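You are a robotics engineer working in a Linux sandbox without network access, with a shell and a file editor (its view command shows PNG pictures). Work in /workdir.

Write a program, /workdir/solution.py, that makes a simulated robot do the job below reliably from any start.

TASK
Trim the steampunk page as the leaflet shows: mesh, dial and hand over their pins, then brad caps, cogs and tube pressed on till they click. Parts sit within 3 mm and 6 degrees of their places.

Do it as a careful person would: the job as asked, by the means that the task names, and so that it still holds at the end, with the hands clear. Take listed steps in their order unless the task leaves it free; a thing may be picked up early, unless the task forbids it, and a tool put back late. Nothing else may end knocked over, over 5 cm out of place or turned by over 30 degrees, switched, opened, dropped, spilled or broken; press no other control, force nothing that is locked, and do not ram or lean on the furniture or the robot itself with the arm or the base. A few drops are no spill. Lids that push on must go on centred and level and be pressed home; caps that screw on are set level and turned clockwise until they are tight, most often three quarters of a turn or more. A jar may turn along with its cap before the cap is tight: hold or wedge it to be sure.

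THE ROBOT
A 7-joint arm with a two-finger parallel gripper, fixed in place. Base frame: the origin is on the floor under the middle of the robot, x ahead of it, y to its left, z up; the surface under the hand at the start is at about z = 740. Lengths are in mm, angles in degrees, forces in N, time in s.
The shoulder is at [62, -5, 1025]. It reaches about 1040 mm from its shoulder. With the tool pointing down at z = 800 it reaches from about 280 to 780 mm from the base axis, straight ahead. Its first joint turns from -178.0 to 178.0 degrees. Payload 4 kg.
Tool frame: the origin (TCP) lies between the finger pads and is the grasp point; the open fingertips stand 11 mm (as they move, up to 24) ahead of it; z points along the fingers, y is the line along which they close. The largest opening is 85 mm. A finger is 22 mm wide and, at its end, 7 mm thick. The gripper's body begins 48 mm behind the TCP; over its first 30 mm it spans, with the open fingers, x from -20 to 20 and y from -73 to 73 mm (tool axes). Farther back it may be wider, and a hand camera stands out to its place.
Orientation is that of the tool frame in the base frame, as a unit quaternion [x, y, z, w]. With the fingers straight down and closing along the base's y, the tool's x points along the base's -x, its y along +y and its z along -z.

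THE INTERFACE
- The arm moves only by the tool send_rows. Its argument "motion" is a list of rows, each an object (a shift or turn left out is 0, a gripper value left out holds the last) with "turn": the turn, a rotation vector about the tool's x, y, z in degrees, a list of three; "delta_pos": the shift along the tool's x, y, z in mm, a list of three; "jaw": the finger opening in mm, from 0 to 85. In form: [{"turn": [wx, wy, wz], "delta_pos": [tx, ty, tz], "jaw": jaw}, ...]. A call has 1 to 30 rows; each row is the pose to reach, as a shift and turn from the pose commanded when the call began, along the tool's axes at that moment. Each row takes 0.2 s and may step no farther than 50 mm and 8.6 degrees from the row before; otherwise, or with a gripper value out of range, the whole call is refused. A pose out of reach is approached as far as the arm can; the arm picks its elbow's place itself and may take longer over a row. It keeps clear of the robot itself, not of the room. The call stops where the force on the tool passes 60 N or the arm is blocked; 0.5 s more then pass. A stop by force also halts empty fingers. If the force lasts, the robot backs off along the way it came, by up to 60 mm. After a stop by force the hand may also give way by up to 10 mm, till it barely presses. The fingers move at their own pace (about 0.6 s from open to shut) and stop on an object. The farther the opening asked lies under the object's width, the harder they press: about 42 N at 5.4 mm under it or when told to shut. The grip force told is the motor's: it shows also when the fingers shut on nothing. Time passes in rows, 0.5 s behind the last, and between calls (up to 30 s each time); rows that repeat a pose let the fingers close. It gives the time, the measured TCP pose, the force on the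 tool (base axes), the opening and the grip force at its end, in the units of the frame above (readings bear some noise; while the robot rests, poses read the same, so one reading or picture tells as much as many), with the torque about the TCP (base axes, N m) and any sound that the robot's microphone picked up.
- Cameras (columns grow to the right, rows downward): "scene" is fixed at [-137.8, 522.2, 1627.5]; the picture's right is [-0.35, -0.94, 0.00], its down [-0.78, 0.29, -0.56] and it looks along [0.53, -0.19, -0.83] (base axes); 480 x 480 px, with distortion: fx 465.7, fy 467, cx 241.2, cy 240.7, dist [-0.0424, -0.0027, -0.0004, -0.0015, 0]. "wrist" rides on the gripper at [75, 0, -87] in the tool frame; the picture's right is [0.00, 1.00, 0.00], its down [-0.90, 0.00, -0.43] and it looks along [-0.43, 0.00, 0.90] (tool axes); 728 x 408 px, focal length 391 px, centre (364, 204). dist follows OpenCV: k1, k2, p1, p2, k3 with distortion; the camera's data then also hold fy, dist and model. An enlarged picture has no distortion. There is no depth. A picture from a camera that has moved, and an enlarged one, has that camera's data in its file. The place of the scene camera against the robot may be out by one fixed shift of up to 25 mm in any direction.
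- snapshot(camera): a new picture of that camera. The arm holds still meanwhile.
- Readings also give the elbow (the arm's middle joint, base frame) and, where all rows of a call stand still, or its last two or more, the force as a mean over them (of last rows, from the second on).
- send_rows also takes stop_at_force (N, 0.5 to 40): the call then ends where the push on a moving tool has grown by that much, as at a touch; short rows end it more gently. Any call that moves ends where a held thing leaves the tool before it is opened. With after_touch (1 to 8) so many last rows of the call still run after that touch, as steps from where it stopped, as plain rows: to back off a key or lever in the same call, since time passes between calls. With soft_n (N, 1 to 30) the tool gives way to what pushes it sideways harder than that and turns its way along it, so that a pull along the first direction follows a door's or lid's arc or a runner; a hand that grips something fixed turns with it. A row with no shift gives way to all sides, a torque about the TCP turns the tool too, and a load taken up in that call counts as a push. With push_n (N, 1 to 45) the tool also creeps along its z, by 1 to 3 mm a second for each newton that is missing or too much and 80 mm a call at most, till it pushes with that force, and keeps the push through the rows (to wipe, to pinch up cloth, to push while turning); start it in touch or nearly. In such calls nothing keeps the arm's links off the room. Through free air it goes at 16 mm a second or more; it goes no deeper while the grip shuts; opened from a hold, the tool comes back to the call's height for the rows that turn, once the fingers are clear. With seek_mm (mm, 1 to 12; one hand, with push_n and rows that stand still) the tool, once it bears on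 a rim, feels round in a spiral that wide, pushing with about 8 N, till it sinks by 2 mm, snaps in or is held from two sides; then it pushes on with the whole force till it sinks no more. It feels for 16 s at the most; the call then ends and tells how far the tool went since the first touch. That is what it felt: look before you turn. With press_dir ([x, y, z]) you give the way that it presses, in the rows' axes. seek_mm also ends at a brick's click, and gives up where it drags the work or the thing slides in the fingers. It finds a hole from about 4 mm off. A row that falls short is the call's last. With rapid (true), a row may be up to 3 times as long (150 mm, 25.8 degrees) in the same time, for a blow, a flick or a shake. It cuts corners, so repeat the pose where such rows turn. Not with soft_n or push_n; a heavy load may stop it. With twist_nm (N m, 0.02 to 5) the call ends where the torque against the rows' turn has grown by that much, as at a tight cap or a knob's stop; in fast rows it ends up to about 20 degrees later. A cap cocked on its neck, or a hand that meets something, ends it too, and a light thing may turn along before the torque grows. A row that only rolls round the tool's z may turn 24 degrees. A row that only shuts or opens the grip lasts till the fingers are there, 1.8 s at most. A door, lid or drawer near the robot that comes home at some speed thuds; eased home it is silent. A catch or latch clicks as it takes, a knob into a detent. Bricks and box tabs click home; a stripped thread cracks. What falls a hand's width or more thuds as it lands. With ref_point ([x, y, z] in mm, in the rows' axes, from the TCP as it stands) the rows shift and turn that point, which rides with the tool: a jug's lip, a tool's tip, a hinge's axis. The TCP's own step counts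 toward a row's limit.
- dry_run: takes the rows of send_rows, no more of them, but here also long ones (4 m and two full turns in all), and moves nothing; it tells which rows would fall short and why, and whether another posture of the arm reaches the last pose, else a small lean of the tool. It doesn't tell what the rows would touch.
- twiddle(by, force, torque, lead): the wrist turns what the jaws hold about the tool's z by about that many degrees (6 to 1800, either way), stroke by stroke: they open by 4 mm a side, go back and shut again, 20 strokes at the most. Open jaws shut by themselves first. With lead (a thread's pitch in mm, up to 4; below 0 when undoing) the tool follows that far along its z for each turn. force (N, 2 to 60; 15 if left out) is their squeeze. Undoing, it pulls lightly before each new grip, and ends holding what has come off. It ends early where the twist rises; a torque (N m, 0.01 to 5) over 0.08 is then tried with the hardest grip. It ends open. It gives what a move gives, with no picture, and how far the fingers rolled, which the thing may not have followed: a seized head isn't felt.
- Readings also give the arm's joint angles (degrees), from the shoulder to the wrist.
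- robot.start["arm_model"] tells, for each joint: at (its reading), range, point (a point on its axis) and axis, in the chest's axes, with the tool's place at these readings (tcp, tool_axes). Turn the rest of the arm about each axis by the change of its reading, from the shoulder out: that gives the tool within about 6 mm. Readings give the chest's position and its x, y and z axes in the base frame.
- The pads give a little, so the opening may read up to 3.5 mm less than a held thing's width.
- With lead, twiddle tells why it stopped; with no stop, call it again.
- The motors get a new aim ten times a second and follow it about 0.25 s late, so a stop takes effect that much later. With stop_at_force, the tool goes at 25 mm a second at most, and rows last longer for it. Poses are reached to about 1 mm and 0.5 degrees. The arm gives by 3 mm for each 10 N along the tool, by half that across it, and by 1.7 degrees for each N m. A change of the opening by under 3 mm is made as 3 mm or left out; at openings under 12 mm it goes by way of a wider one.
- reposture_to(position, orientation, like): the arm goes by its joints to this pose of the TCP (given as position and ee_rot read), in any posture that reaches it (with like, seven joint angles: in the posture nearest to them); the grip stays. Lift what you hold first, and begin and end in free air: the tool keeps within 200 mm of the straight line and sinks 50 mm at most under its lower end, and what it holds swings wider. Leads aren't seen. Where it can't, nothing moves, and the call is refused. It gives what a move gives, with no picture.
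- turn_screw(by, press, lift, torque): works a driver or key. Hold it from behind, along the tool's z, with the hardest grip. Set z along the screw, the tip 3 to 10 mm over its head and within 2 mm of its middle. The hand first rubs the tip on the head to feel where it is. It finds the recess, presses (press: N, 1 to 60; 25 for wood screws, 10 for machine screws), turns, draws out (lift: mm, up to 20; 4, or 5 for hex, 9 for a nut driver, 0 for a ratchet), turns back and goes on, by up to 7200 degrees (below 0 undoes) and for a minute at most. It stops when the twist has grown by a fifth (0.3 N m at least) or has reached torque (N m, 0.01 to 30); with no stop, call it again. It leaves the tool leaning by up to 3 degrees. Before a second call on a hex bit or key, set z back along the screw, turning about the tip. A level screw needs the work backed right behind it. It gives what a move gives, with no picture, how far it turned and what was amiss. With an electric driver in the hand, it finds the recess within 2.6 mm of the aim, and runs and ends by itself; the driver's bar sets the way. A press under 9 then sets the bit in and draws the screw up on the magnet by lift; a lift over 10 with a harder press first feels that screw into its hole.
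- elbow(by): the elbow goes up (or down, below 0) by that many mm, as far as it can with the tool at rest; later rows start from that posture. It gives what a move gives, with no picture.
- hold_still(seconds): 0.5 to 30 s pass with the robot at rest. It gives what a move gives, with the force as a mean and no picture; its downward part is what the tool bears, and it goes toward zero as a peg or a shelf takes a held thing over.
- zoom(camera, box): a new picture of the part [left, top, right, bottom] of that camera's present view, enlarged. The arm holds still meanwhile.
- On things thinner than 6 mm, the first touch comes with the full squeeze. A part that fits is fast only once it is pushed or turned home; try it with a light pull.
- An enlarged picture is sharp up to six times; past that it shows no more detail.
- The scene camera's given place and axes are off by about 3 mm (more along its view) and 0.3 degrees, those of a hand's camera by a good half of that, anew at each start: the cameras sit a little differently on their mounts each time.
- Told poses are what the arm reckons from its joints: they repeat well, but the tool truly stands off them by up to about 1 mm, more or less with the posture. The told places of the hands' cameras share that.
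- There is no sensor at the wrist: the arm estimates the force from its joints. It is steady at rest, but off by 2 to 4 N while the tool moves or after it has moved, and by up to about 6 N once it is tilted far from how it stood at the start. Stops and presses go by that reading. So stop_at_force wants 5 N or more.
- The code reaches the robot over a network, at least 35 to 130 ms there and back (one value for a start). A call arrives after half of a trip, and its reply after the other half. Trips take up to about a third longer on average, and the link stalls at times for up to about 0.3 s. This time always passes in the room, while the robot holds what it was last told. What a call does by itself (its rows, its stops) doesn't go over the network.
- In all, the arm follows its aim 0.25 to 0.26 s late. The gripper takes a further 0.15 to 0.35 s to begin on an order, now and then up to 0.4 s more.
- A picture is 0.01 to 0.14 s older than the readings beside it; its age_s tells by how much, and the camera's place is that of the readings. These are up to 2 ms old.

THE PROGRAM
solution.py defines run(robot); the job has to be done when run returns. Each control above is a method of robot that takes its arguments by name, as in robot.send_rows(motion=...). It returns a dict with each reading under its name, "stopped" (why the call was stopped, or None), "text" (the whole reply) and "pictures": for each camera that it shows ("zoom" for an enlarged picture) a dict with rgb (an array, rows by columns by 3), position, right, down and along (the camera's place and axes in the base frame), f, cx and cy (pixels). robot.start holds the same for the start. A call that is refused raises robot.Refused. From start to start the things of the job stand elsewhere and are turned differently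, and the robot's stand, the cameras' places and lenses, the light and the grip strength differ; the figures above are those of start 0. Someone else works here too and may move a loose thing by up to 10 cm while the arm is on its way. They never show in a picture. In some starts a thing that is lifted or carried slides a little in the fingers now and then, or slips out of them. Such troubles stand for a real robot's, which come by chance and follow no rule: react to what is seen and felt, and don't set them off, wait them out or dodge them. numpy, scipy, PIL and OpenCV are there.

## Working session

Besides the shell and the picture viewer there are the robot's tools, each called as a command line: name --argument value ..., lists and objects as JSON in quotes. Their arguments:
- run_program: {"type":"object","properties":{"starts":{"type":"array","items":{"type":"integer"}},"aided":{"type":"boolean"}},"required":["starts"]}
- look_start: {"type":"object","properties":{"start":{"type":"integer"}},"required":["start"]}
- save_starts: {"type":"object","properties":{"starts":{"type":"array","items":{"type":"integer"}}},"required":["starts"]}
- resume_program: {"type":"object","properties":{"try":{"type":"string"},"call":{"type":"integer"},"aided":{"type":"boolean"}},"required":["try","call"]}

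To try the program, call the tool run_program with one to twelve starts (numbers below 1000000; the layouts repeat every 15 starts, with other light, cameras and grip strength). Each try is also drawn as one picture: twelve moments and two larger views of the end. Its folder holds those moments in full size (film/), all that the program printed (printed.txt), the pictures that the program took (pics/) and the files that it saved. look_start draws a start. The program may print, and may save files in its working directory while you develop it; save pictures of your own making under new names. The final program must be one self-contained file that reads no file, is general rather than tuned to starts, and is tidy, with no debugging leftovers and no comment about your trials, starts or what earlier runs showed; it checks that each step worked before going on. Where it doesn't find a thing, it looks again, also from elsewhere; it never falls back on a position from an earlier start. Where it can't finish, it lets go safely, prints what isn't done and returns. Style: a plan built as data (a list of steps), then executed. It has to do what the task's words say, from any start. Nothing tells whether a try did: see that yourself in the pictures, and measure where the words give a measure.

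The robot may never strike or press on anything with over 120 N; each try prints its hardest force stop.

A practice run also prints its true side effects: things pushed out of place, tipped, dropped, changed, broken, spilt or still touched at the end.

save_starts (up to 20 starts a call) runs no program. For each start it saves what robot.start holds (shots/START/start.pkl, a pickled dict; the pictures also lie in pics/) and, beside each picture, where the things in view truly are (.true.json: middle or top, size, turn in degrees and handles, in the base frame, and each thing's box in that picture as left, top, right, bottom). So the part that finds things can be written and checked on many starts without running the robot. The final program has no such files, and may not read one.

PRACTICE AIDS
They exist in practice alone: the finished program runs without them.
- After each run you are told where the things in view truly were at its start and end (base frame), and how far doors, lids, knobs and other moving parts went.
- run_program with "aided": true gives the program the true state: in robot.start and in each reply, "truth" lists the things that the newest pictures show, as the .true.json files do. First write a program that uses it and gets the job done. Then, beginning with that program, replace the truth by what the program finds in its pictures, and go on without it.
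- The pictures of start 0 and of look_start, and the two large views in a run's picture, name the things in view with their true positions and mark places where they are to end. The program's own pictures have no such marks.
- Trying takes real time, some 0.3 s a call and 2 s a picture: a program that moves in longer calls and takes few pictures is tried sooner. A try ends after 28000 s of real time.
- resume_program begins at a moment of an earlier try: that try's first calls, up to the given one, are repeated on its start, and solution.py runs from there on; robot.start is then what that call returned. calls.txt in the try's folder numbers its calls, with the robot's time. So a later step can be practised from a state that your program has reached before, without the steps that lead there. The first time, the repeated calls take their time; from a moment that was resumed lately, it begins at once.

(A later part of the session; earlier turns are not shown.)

View /workdir/pics/all_scene.png

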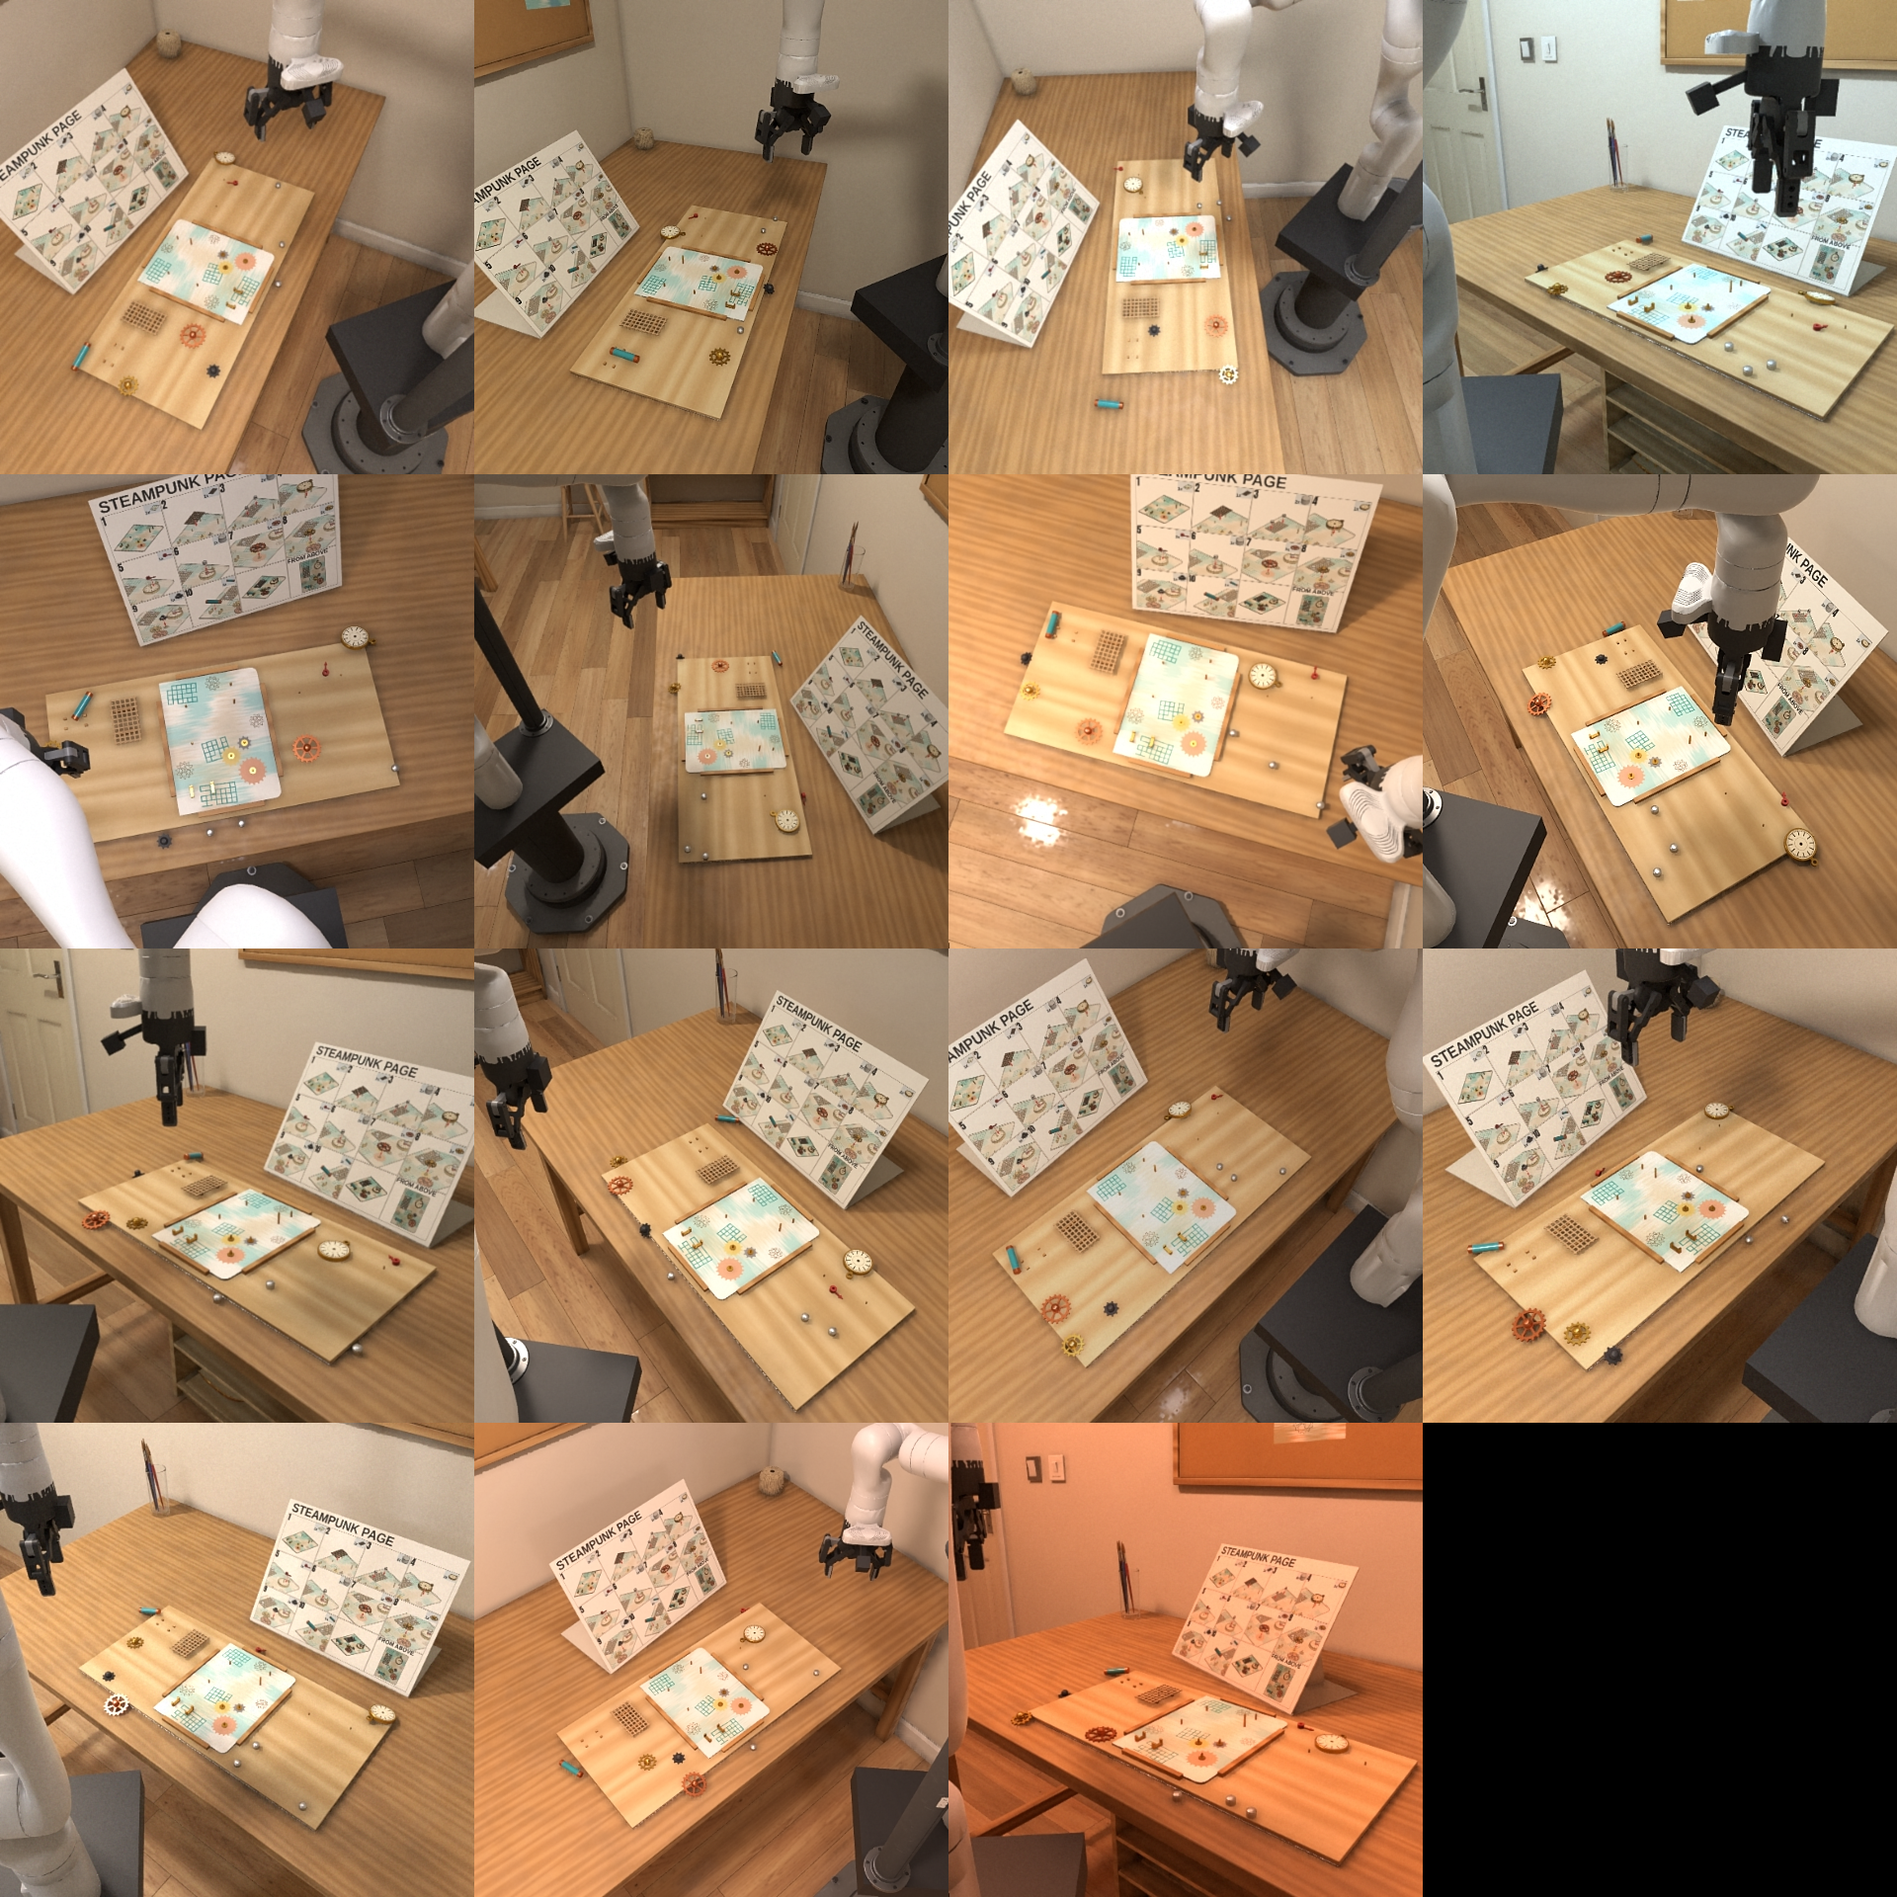

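```bash
mkdir -p /workdir/dev && cd /workdir && cat > dev/base.py <<'EOF'
import numpy as np, cv2, pickle, math
from scipy.spatial.transform import Rotation as Rot

def down(yaw):
    """Tool pointing down; camera side (tool x) toward yaw+180."""
    return Rot.from_euler('z', yaw, degrees=True).as_matrix() @ np.diag([-1., 1., -1.])

class Arm:
    def __init__(s, robot):
        s.r = robot; s.last = robot.start
        s.p = np.array(robot.start['position'], float)
        s.R = Rot.from_quat(robot.start['ee_rot']).as_matrix()
        s.n = 0
    def meas(s):
        return np.array(s.last['position'], float), Rot.from_quat(s.last['ee_rot']).as_matrix()
    def go(s, p, R=None, jaw=None, step=45, astep=8, hold=1, **kw):
        R = s.R if R is None else R
        p = np.array(p, float)
        while True:
            d = s.R.T @ (p - s.p); w = Rot.from_matrix(s.R.T @ R).as_rotvec(degrees=True)
            n = max(1, math.ceil(np.linalg.norm(d)/step), math.ceil(np.linalg.norm(w)/astep))
            m = min(n, 28)
            rows = [dict(delta_pos=(d*k/n).tolist(), turn=(w*k/n).tolist()) for k in range(1, m+1)]
            if jaw is not None:
                for r in rows: r['jaw'] = jaw
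            if m == n: rows += [dict(rows[-1]) for _ in range(hold)]
            s.last = s.r.send_rows(motion=rows, **kw)
            s.p = s.p + s.R @ d*m/n
            s.R = s.R @ Rot.from_rotvec(w*m/n, degrees=True).as_matrix()
            if s.last['stopped']:
                print('STOP', s.last['text']); s.p, s.R = s.meas(); break
            if m == n: break
        return s.last
    def snap(s, name, cam='wrist', box=None):
        r = s.r.snapshot(camera=cam) if box is None else s.r.zoom(camera=cam, box=[float(b) for b in box])
        pic = r['pictures']['zoom' if box is not None else cam]
        pickle.dump(dict(pic=pic, rd={k: v for k, v in r.items() if k != 'pictures'}), open(name+'.pkl', 'wb'))
        return pic
CAMP = np.array([75., 0, -87]); CAMA = np.array([-0.4305, 0, 0.9026])
EOF
cat dev/base.py > solution.py; cat >> solution.py <<'EOF'
def run(robot):
    a = Arm(robot)
    T = {t['name']: t for t in robot.start['truth']} if isinstance(robot.start['truth'], list) else robot.start['truth']
    print(robot.start['truth'])
    # leaflet
    R = down(0) @ Rot.from_euler('y', -35, degrees=True).as_matrix()
    print(R@CAMA)
    r = a.go([560, 188, 960], R)
    print(r['text'], r.keys(), r['pictures'].keys())
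    a.snap('leaf')
    k=0
    for y0 in (0,120,240):
        for x0 in (130,290,450):
            a.snap(f'leafz{k}', box=[x0,y0,x0+170,y0+140]); k+=1
    R = down(0) @ Rot.from_euler('y', 25.5, degrees=True).as_matrix()
    print(R@CAMA)
    for nm,c,h in [('page',[460,175,757],300),('mesh',[525,340,757],190),('tube',[561,440,757],190),('cog',[395,430,757],190),('dial',[590,-50,757],190),('cap',[415,30,757],190)]:
        cp = np.array(c)+[0,0,h]
        r=a.go(cp-R@CAMP,R)
        print(nm,r['position'],a.p,r['joint angles'])
        a.snap(nm)
        a.snap(nm+'z',box=[364-150,204-110,364+150,204+110])
EOF
```

```text
(no output)
```

run_program --starts '[10]' --aided true

```text
start 10: the program ran to its end; ended at 16 s after 29 calls; force stops 0; side effects: none; picture: runs/003_start10/film.png
truly, at the start (base frame, mm): stiffened mesh patch middle [525.0, 340.0, 758.0], turned -90.0 degrees; pocket watch dial middle [609.0, -12.0, 752.0], turned -14.0 degrees; red watch hand middle [575.0, -110.0, 753.0], turned -114.0 degrees; silver brad cap middle [334.0, -57.0, 755.0], turned -107.0 degrees; silver brad cap middle [435.0, 30.0, 755.0], turned -115.0 degrees; silver brad cap middle [395.0, 29.0, 755.0], turned -4.0 degrees; large page cog middle [431.0, 460.0, 756.0], turned 2.0 degrees; middle page cog middle [359.0, 477.0, 756.0], turned -54.0 degrees; small page cog middle [362.0, 389.0, 756.0], turned -179.0 degrees; teal glitter tube middle [561.0, 462.0, 756.0], turned -19.0 degrees; mesh-printed board page middle [460.0, 175.0, 763.0], turned -90.0 degrees; page project board middle [460.0, 175.0, 748.0], turned -90.0 degrees; page leaflet middle [804.0, 188.0, 873.0], turned -84.0 degrees
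truly, at the end (base frame, mm): stiffened mesh patch middle [525.0, 340.0, 758.0], turned -90.0 degrees; pocket watch dial middle [609.0, -12.0, 752.0], turned -14.0 degrees; red watch hand middle [575.0, -110.0, 753.0], turned -114.0 degrees; silver brad cap middle [334.0, -57.0, 755.0], turned -107.0 degrees; silver brad cap middle [435.0, 30.0, 755.0], turned -115.0 degrees; silver brad cap middle [395.0, 29.0, 755.0], turned -4.0 degrees; large page cog middle [431.0, 460.0, 756.0], turned 2.0 degrees; middle page cog middle [359.0, 477.0, 756.0], turned -54.0 degrees; small page cog middle [362.0, 389.0, 756.0], turned -179.0 degrees; teal glitter tube middle [561.0, 462.0, 756.0], turned -19.0 degrees; mesh-printed board page middle [460.0, 175.0, 763.0], turned -90.0 degrees; page project board middle [460.0, 175.0, 748.0], turned -90.0 degrees
749.0, 761.0]}, {'name': 'large page cog', 'centre': [431.0, 460.0, 756.0], 'size': [52.0, 50.0, 14.0], 'yaw': 2.0, 'tilt': 0, 'foot_top_z': [749.0, 763.0]}, {'name': 'middle page cog', 'centre': [359.0, 477.0, 756.0], 'size': [38.0, 37.0, 14.0], 'yaw': -54.0, 'tilt': 0, 'foot_top_z': [749.0, 763.0]}, {'name': 'small page cog', 'centre': [362.0, 389.0, 756.0], 'size': [26.0, 25.0, 14.0], 'yaw': -179.0, 'tilt': 0, 'foot_top_z': [749.0, 763.0]}, {'name': 'teal glitter tube', 'centre': [561.0, 462.0, 756.0], 'size': [58.0, 14.0, 14.0], 'yaw': -19.0, 'tilt': 0, 'foot_top_z': [749.0, 763.0]}, {'name': 'mesh-printed board page', 'centre': [460.0, 175.0, 763.0], 'size': [187.0, 251.0, 28.0], 'yaw': -90.0, 'tilt': 0, 'foot_top_z': [749.0, 777.0]}, {'name': 'page project board', 'centre': [460.0, 175.0, 748.0], 'size': [620.0, 290.0, 17.0], 'yaw': -90.0, 'tilt': 0, 'foot_top_z': [740.0, 757.0]}, {'name': 'page leaflet', 'centre':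 [804.0, 188.0, 873.0], 'size': [420.0, 193.0, 265.0], 'yaw': -84.0, 'tilt': 0, 'foot_top_z': [740.0, 1005.0]}]
[ 0.87035505  0.         -0.49244198]
t: 2.3
position: [559.5, 187.5, 960.1]
ee_rot: [0.0, 0.953, 0.001, 0.303]
contact_force: [1.7, -1.7, -0.5]
wrist_torque: [0.07, -0.12, -0.05]
gripper_width: 85.3
grasp_force: 0.0
joint angles: [73.5, 27.5, 60.2, 114.3, -32.2, 19.7, -176.0]
elbow: [124.9, 188.9, 1394.9]
joints allow a turn about the tool's z of: [30.0, -360.0]
chest position: [-0.1, 0.0, 1024.8]
chest axes: [[1.0, 0.0001, 0.0], [-0.0001, 1.0, 0.0], [0.0, 0.0, 1.0]] dict_keys(['stopped', 'text', 't', 'position', 'ee_rot', 'contact_force', 'wrist_torque', 'gripper_width', 'grasp_force', 'joint angles', 'elbow', "joints allow a turn about the tool's z of", 'chest position', 'chest axes', 'truth', 'pictures']) dict_keys([])
[-1.63510666e-05  0.00000000e+00 -1.00000850e+00]
page [490.0, 174.6, 946.3] [490.2394309 175.        946.186748 ] [39.8, 50.5, 50.7, 66.1, -34.6, 104.6, -173.7]
mesh [524.1, 264.0, 884.7] [555.2394309 340.        836.186748 ] [46.5, 70.7, 77.3, 52.0, -65.2, 117.5, -175.5]
tube [524.6, 266.2, 885.2] [591.2394309 440.        836.186748 ] [46.7, 70.5, 77.2, 52.3, -65.4, 117.0, -175.4]
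cog [359.1, 255.3, 883.3] [425.2394309 430.        836.186748 ] [69.8, 58.6, 77.2, 93.5, -51.9, 101.1, -163.4]
dial [556.8, -223.2, 881.7] [620.2394309 -50.        836.186748 ] [-0.2, 69.3, 69.4, 46.9, -43.6, 108.0, -133.5]
cap [381.1, -144.8, 881.3] [445.2394309  30.        836.186748 ] [22.2, 53.9, 73.1, 98.6, -32.3, 83.2, -119.8]
```

```bash
cd /workdir/runs/003_start10; ls . pics; cat calls.txt | head -50
```

```text
.:
calls.txt
cap.pkl
capz.pkl
cog.pkl
cogz.pkl
dial.pkl
dialz.pkl
film
film.png
leaf.pkl
leafz0.pkl
leafz1.pkl
leafz2.pkl
leafz3.pkl
leafz4.pkl
leafz5.pkl
leafz6.pkl
leafz7.pkl
leafz8.pkl
mesh.pkl
meshz.pkl
page.pkl
pagez.pkl
pics
printed.txt
solution.py
tube.pkl
tubez.pkl

pics:
000_scene.json
000_scene.png
000_wrist.json
000_wrist.png
002_wrist.json
002_wrist.png
003_zoom.json
003_zoom.png
004_zoom.json
004_zoom.png
005_zoom.json
005_zoom.png
006_zoom.json
006_zoom.png
007_zoom.json
007_zoom.png
008_zoom.json
008_zoom.png
009_zoom.json
009_zoom.png
010_zoom.json
010_zoom.png
011_zoom.json
011_zoom.png
014_wrist.json
014_wrist.png
015_zoom.json
015_zoom.png
017_wrist.json
017_wrist.png
018_zoom.json
018_zoom.png
020_wrist.json
020_wrist.png
021_zoom.json
021_zoom.png
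023_wrist.json
023_wrist.png
024_zoom.json
024_zoom.png
027_wrist.json
027_wrist.png
028_zoom.json
028_zoom.png
030_wrist.json
030_wrist.png
031_zoom.json
031_zoom.png
1 2.3 s send_rows
2 2.4 s snapshot
3 2.5 s zoom
4 2.5 s zoom
5 2.6 s zoom
6 2.6 s zoom
7 2.7 s zoom
8 2.8 s zoom
9 2.8 s zoom
10 2.9 s zoom
11 3.0 s zoom
12 5.3 s send_rows
13 5.4 s snapshot
14 5.5 s zoom
15 6.9 s send_rows
16 7.0 s snapshot
17 7.0 s zoom
18 7.8 s send_rows
19 7.8 s snapshot
20 7.9 s zoom
21 9.5 s send_rows
22 9.5 s snapshot
23 9.6 s zoom
24 13.5 s send_rows
25 13.6 s snapshot
26 13.6 s zoom
27 16.2 s send_rows
28 16.2 s snapshot
29 16.3 s zoom
```

View /workdir/runs/003_start10/film.png

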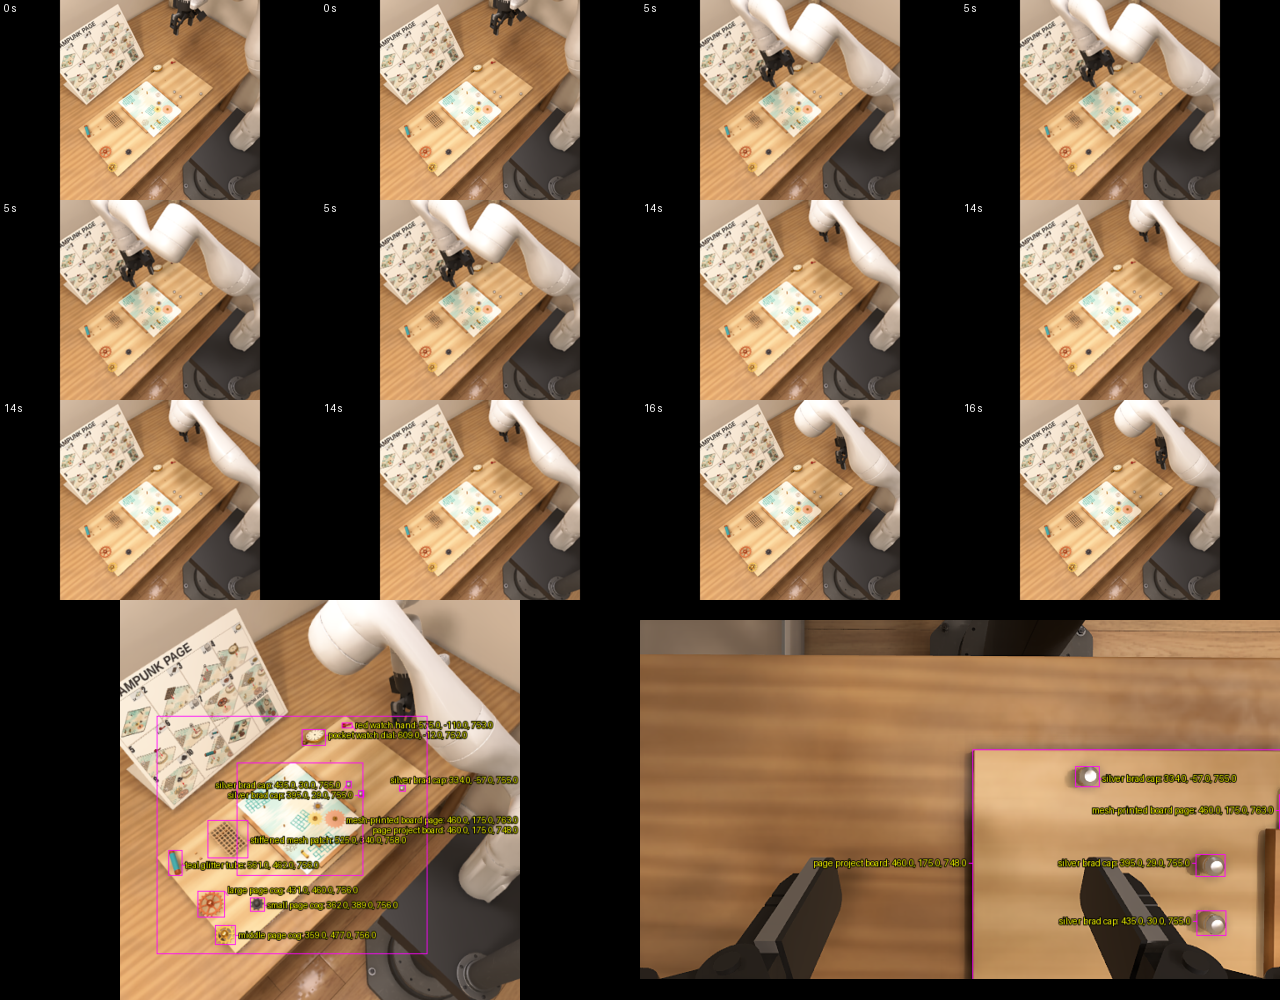

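View /workdir/runs/003_start10/pics/002_wrist.png

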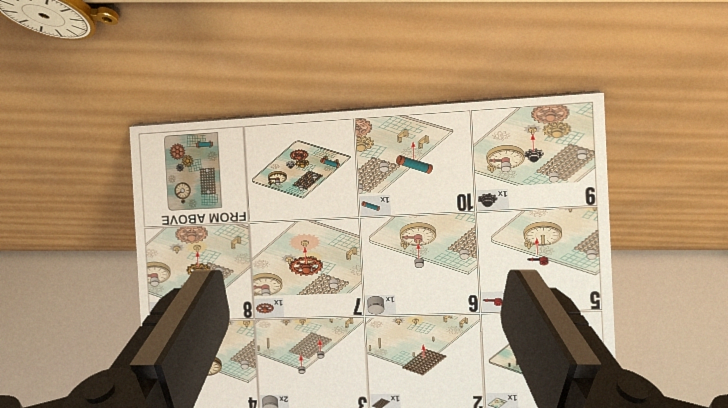

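View /workdir/runs/003_start10/pics/015_zoom.png

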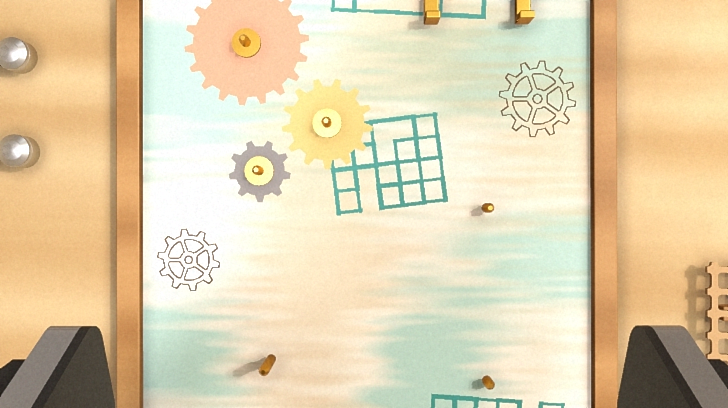

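```bash
cd /workdir/runs/003_start10; cat pics/003_zoom.json; python3 -c "
import cv2,numpy as np
ims=[cv2.imread(f'pics/{i:03d}_zoom.png') for i in range(3,12)]
print(ims[0].shape)
m=np.vstack([np.hstack(ims[i*3:i*3+3]) for i in range(3)])
cv2.imwrite('/workdir/pics/leaf.png',m); print(m.shape)"
```

```text
{"position": [448.1, 187.7, 987.9], "right": [-0.0009, 1.0, -0.0001], "down": [0.4876, 0.0005, 0.8731], "along": [0.8731, 0.0007, -0.4876], "f": 1139.2, "cx": 798.2, "cy": 594.5, "age_s": 0.046}(408, 728, 3)
(1224, 2184, 3)
```

View /workdir/pics/leaf.png

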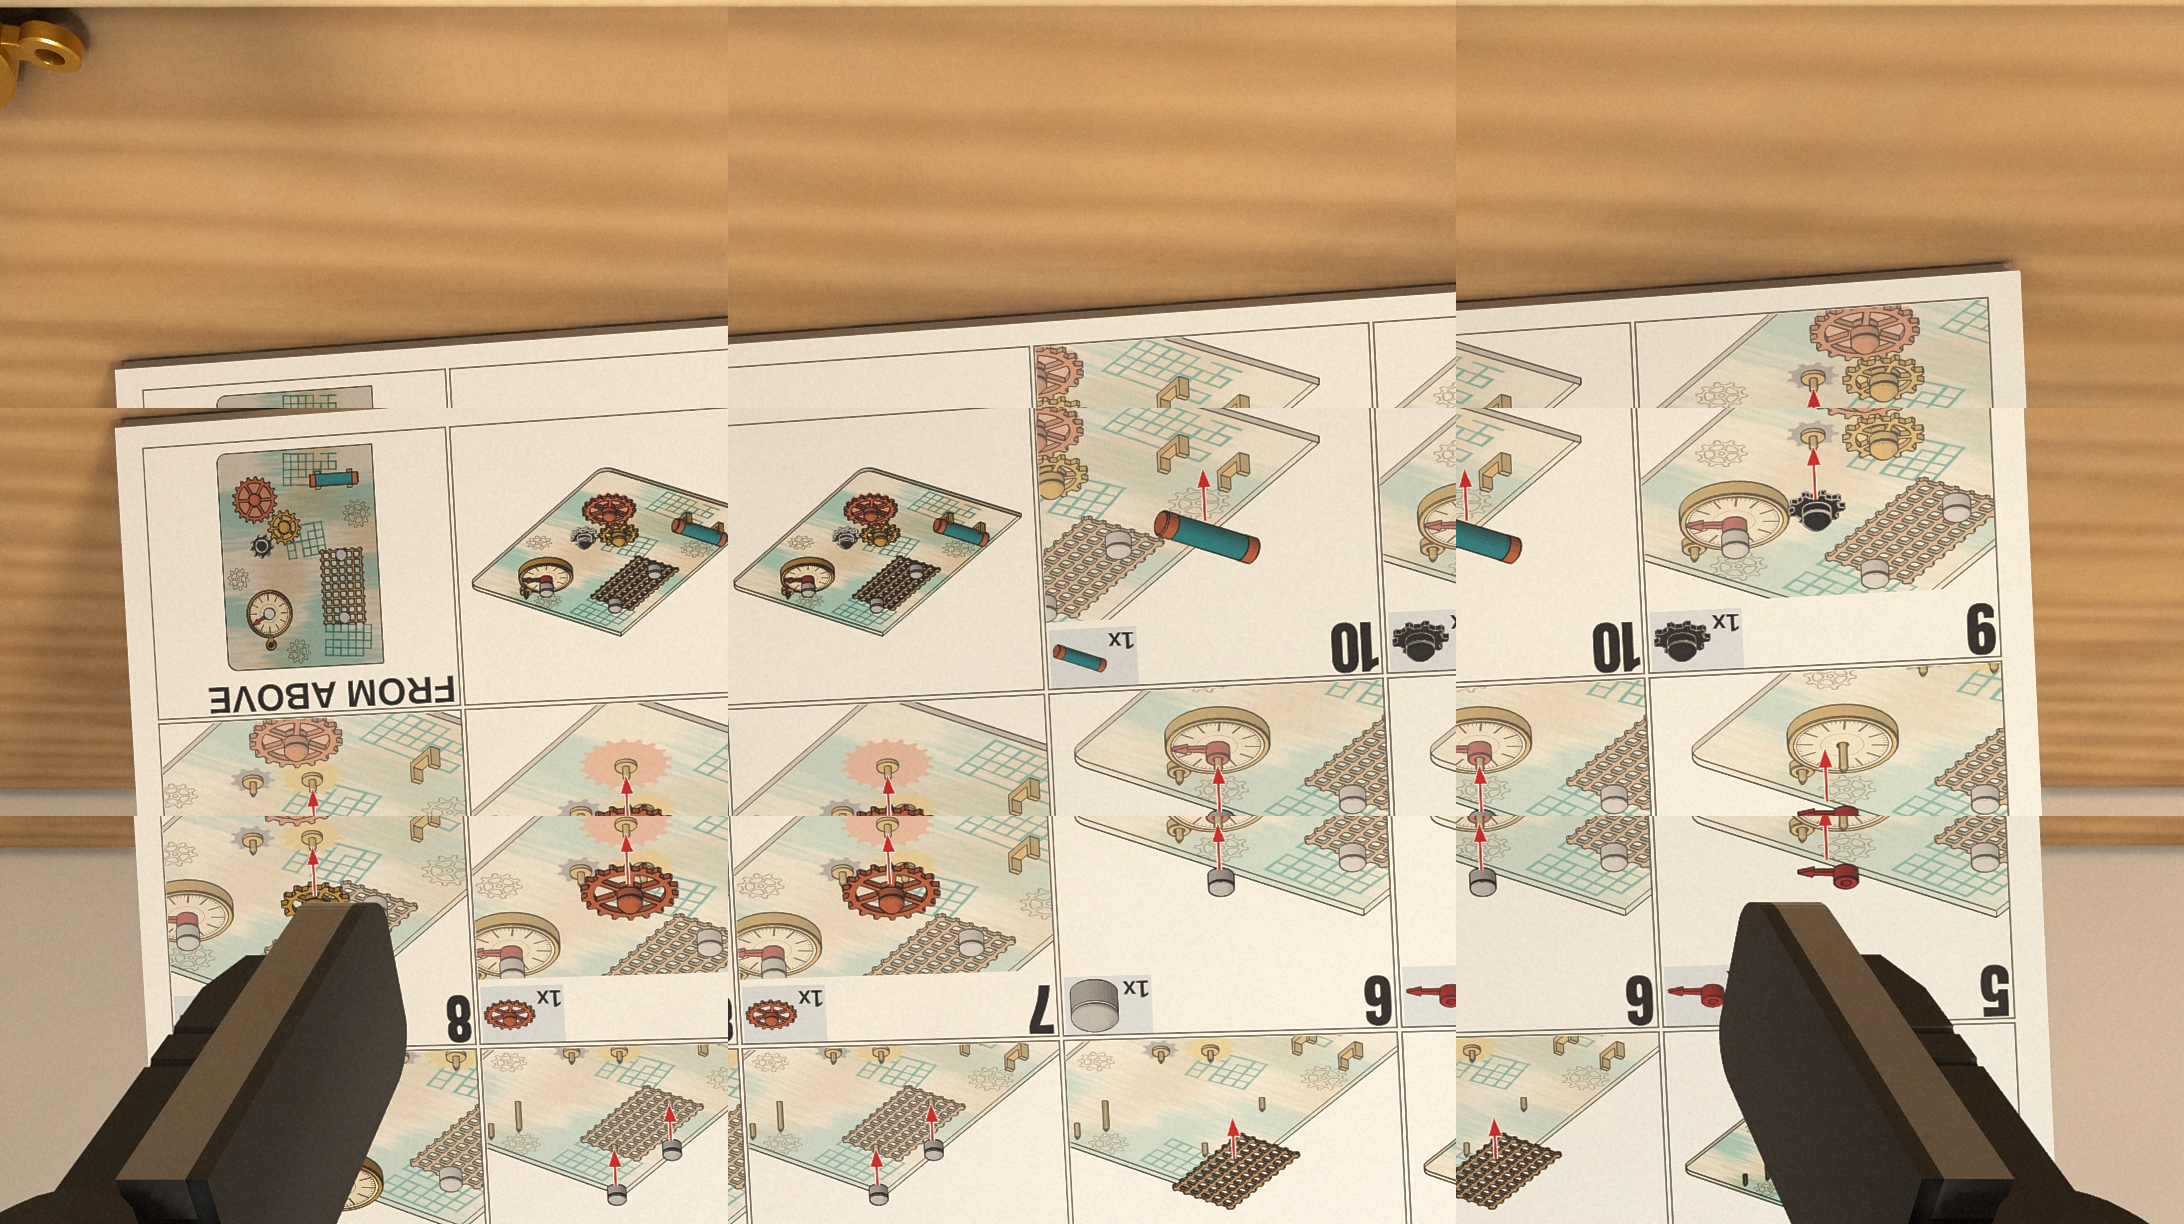

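```bash
cd /workdir && cat > dev/base.py <<'EOF'
import numpy as np, cv2, pickle, math
from scipy.spatial.transform import Rotation as Rot

def down(yaw, tilt=0):
    """Tool pointing down; camera looks toward yaw; tilt leans the fingers that way."""
    return Rot.from_euler('z', yaw, degrees=True).as_matrix() @ Rot.from_euler('y', -tilt, degrees=True).as_matrix() @ np.diag([-1., 1., -1.])

def proj(pic, P):
    d = np.asarray(P, float) - pic['position']
    z = d @ pic['along']
    return np.stack([pic['cx'] + pic['f']*(d @ pic['right'])/z, pic['cy'] + pic['f']*(d @ pic['down'])/z], -1)
CAMP = np.array([75., 0, -87]); CAMA = np.array([-0.4305, 0, 0.9026]); CAMD=np.array([-0.9026,0,-0.4305]); CAMR=np.array([0,1.,0])
class Arm:
    def __init__(s, robot):
        s.r = robot; s.last = robot.start
        s.p = np.array(robot.start['position'], float)
        s.R = Rot.from_quat(robot.start['ee_rot']).as_matrix()
        s.n = 0
    def meas(s):
        return np.array(s.last['position'], float), Rot.from_quat(s.last['ee_rot']).as_matrix()
    def go(s, p, R=None, jaw=None, step=45, astep=8, hold=1, **kw):
        R = s.R if R is None else R
        p = np.array(p, float)
        while True:
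            d = s.R.T @ (p - s.p); w = Rot.from_matrix(s.R.T @ R).as_rotvec(degrees=True)
            n = max(1, math.ceil(np.linalg.norm(d)/step), math.ceil(np.linalg.norm(w)/astep))
            m = min(n, 28)
            rows = [dict(delta_pos=(d*k/n).tolist(), turn=(w*k/n).tolist()) for k in range(1, m+1)]
            if jaw is not None:
                for r in rows: r['jaw'] = jaw
            if m == n: rows += [dict(rows[-1]) for _ in range(hold)]
            s.last = s.r.send_rows(motion=rows, **kw)
            s.p = s.p + s.R @ d*m/n
            s.R = s.R @ Rot.from_rotvec(w*m/n, degrees=True).as_matrix()
            if s.last['stopped'] or np.linalg.norm(s.meas()[0]-s.p) > 5:
                print('STOP', s.p, s.last['stopped'], s.last['text']); s.p, s.R = s.meas(); break
            if m == n: break
        return s.last
    def snap(s, name, cam='wrist', box=None):
        r = s.r.snapshot(camera=cam) if box is None else s.r.zoom(camera=cam, box=[float(b) for b in box])
        pic = r['pictures']['zoom' if box is not None else cam]
        pickle.dump(dict(pic=pic, rd={k: v for k, v in r.items() if k != 'pictures'}), open(name+'.pkl', 'wb'))
        return pic
    def zoomat(s, name, P, k):
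        p,R = s.meas()
        pic = dict(position=p+R@CAMP, right=R@CAMR, down=R@CAMD, along=R@CAMA, f=390.9, cx=364, cy=204)
        u,v = proj(pic, P); w=364/k; h=204/k
        u=np.clip(u,w,728-w); v=np.clip(v,h,408-h)
        return s.snap(name, box=[u-w,v-h,u+w,v+h])
    def aim(s, P, yaw, tilt, dist):
        R = down(yaw, tilt)
        return s.go(np.array(P,float) - R@(CAMP+CAMA*dist), R)
EOF
cat dev/base.py > solution.py; cat >> solution.py <<'EOF'
def run(robot):
    a = Arm(robot)
    L=[('mesh',[525,340,757],2.3),('tube',[561,462,756],3),('lcog',[431,460,756],2.8),('mcog',[359,477,756],3.6),('scog',[362,389,756],5),('cap',[435,30,755],6),('dial',[609,-12,752],2.3),('hand',[575,-110,753],5),
       ('pclip',[372,230,762],3),('pcog',[420,148,760],2),('pdial',[530,135,765],3),('pmesh',[500,225,760],2)]
    for nm,c,k in L:
        a.go(a.p+[0,0,40])
        for i,(yaw,tilt) in enumerate([(0,0),(70,0),(0,35),(-60,0)]):
            r=a.aim(c,yaw,tilt,165 if tilt==0 else 190)
            print(nm,r['position'],a.p.round(1),r['joint angles'])
            a.zoomat(f'{nm}{i}',c,k)
EOF
```

```text
(no output)
```

run_program --starts '[10]'

```text
start 10: the program ran to its end; ended at 129 s after 108 calls; force stops 0; side effects: none; picture: runs/004_start10/film.png
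truly, at the start (base frame, mm): stiffened mesh patch middle [525.0, 340.0, 758.0], turned -90.0 degrees; pocket watch dial middle [609.0, -12.0, 752.0], turned -14.0 degrees; red watch hand middle [575.0, -110.0, 753.0], turned -114.0 degrees; silver brad cap middle [334.0, -57.0, 755.0], turned -107.0 degrees; silver brad cap middle [435.0, 30.0, 755.0], turned -115.0 degrees; silver brad cap middle [395.0, 29.0, 755.0], turned -4.0 degrees; large page cog middle [431.0, 460.0, 756.0], turned 2.0 degrees; middle page cog middle [359.0, 477.0, 756.0], turned -54.0 degrees; small page cog middle [362.0, 389.0, 756.0], turned -179.0 degrees; teal glitter tube middle [561.0, 462.0, 756.0], turned -19.0 degrees; mesh-printed board page middle [460.0, 175.0, 763.0], turned -90.0 degrees; page project board middle [460.0, 175.0, 748.0], turned -90.0 degrees; page leaflet middle [804.0, 188.0, 873.0], turned -84.0 degrees
truly, at the end (base frame, mm): stiffened mesh patch middle [525.0, 340.0, 758.0], turned -90.0 degrees; pocket watch dial middle [609.0, -12.0, 752.0], turned -14.0 degrees; red watch hand middle [575.0, -110.0, 753.0], turned -114.0 degrees; silver brad cap middle [334.0, -57.0, 755.0], turned -107.0 degrees; silver brad cap middle [435.0, 30.0, 755.0], turned -115.0 degrees; silver brad cap middle [395.0, 29.0, 755.0], turned -4.0 degrees; large page cog middle [431.0, 460.0, 756.0], turned 2.0 degrees; middle page cog middle [359.0, 477.0, 756.0], turned -54.0 degrees; small page cog middle [439.0, 326.0, 756.0], turned -164.0 degrees; teal glitter tube middle [560.0, 461.0, 756.0], turned -19.0 degrees; mesh-printed board page middle [460.0, 175.0, 763.0], turned -90.0 degrees; page project board middle [460.0, 175.0, 748.0], turned -90.0 degrees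; page leaflet middle [804.0, 188.0, 873.0], turned -84.0 degrees
 85.7, -141.5, -57.7, -17.2]
hand [575.9, -106.4, 814.9] [ 576.4 -106.3  814.9] [-41.2, 58.1, -57.3, 86.0, -128.5, -65.1, 43.4]
hand [521.4, -110.2, 817.9] [ 521.  -110.   818.3] [-18.3, 33.2, 4.6, 133.3, -141.2, 24.6, -19.4]
hand [576.7, -113.2, 814.4] [ 577.  -113.4  814.9] [-27.6, 47.0, -26.1, 86.3, -156.3, -52.3, -66.0]
pclip [375.9, 230.6, 824.8] [376.  230.  823.9] [7.9, 36.7, -40.6, 114.0, -144.4, -42.0, -70.2]
pclip [373.7, 233.8, 825.0] [373.4 233.7 823.9] [-1.1, 44.5, -57.9, 113.8, -130.0, -50.7, -14.3]
pclip [318.2, 230.4, 828.6] [318.  230.  827.3] [40.2, 36.8, -41.6, 142.9, -85.0, -57.1, -164.6]
pclip [374.6, 227.1, 824.5] [374.  226.6 823.9] [2.5, 39.8, -49.0, 114.4, -137.3, -45.5, -136.9]
pcog [423.9, 147.8, 822.6] [424.  148.  821.9] [-19.0, 49.7, -65.1, 113.5, -124.0, -55.9, -74.7]
pcog [421.5, 151.9, 822.5] [421.4 151.7 821.9] [-21.8, 59.3, -77.3, 113.5, -115.1, -67.4, -13.6]
STOP [365.97009445 148.         825.31598095] None t: 103.1
position: [381.4, 150.1, 825.3]
ee_rot: [-0.153, 0.96, 0.001, 0.233]
contact_force: [0.5, -1.2, -0.8]
wrist_torque: [0.02, -0.3, -0.05]
gripper_width: 85.3
grasp_force: 0.0
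joint angles: [-14.7, 61.9, -85.7, 144.9, -79.5, -78.9, -115.7]
elbow: [413.0, -104.3, 1229.1]
out of reach, approached as far as the arm can: row 8 (row 8: joint 4 at its end (1 is at the shoulder); short by 4.0 mm and 4.0 degrees)
joints allow a turn about the tool's z of: [60.0, -290.0]
chest position: [-0.1, 0.0, 1024.8]
chest axes: [[1.0, 0.0, 0.0], [0.0, 1.0, 0.0], [0.0, 0.0, 1.0]]
pcog [381.4, 150.1, 825.3] [381.4 150.1 825.3] [-14.7, 61.9, -85.7, 144.9, -79.5, -78.9, -115.7]
pcog [421.9, 144.2, 822.3] [422.  144.6 821.9] [-23.2, 65.9, -84.6, 113.7, -110.4, -76.2, -147.0]
pdial [533.9, 134.9, 826.6] [534.  135.  826.9] [-21.9, 76.1, -90.2, 92.8, -104.1, -89.5, -71.0]
pdial [530.9, 138.6, 827.1] [531.4 138.7 826.9] [-21.2, 80.3, -95.9, 93.4, -100.1, -95.1, -3.2]
pdial [475.8, 135.3, 830.3] [476.  135.  830.3] [-18.5, 77.8, -91.8, 136.6, -68.9, -98.8, -117.5]
pdial [531.2, 131.2, 827.0] [532.  131.6 826.9] [-21.9, 80.8, -96.6, 93.6, -99.7, -96.0, -132.5]
pmesh [503.8, 224.5, 822.6] [504.  225.  821.9] [-9.7, 83.4, -98.8, 91.9, -97.1, -98.7, -83.2]
pmesh [501.2, 228.9, 822.4] [501.4 228.7 821.9] [-9.3, 83.9, -99.5, 92.3, -96.7, -99.0, -14.0]
pmesh [446.0, 225.2, 826.1] [446.  225.  825.3] [-0.1, 81.1, -92.1, 131.4, -70.7, -108.2, -127.6]
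pmesh [501.9, 221.2, 822.8] [502.  221.6 821.9] [-11.0, 79.5, -94.0, 93.0, -100.7, -93.2, -142.9]
```

```bash
cd /workdir; cat > dev/mont.py <<'EOF'
import sys,pickle,cv2,numpy as np
def load(f): return pickle.load(open(f,'rb'))['pic']
def mont(ims,cols,out,scale=1):
    ims=list(ims)
    while len(ims)%cols: ims.append(ims[0]*0)
    m=np.vstack([np.hstack(ims[i:i+cols]) for i in range(0,len(ims),cols)])
    if scale!=1: m=cv2.resize(m,None,fx=scale,fy=scale,interpolation=cv2.INTER_AREA if scale<1 else cv2.INTER_CUBIC)
    cv2.imwrite(out,m[...,::-1])
EOF
python3 -c "
import sys; sys.path.insert(0,'dev')
from mont import *
d='runs/004_start10/'
for i,g in enumerate([['mesh','tube'],['lcog','mcog'],['scog','cap'],['dial','hand'],['pclip','pcog'],['pdial','pmesh']]):
    mont([load(d+f'{n}{k}.pkl')['rgb'] for n in g for k in range(4)],2,f'pics/m{i}.png')
"
```

```text
(no output)
```

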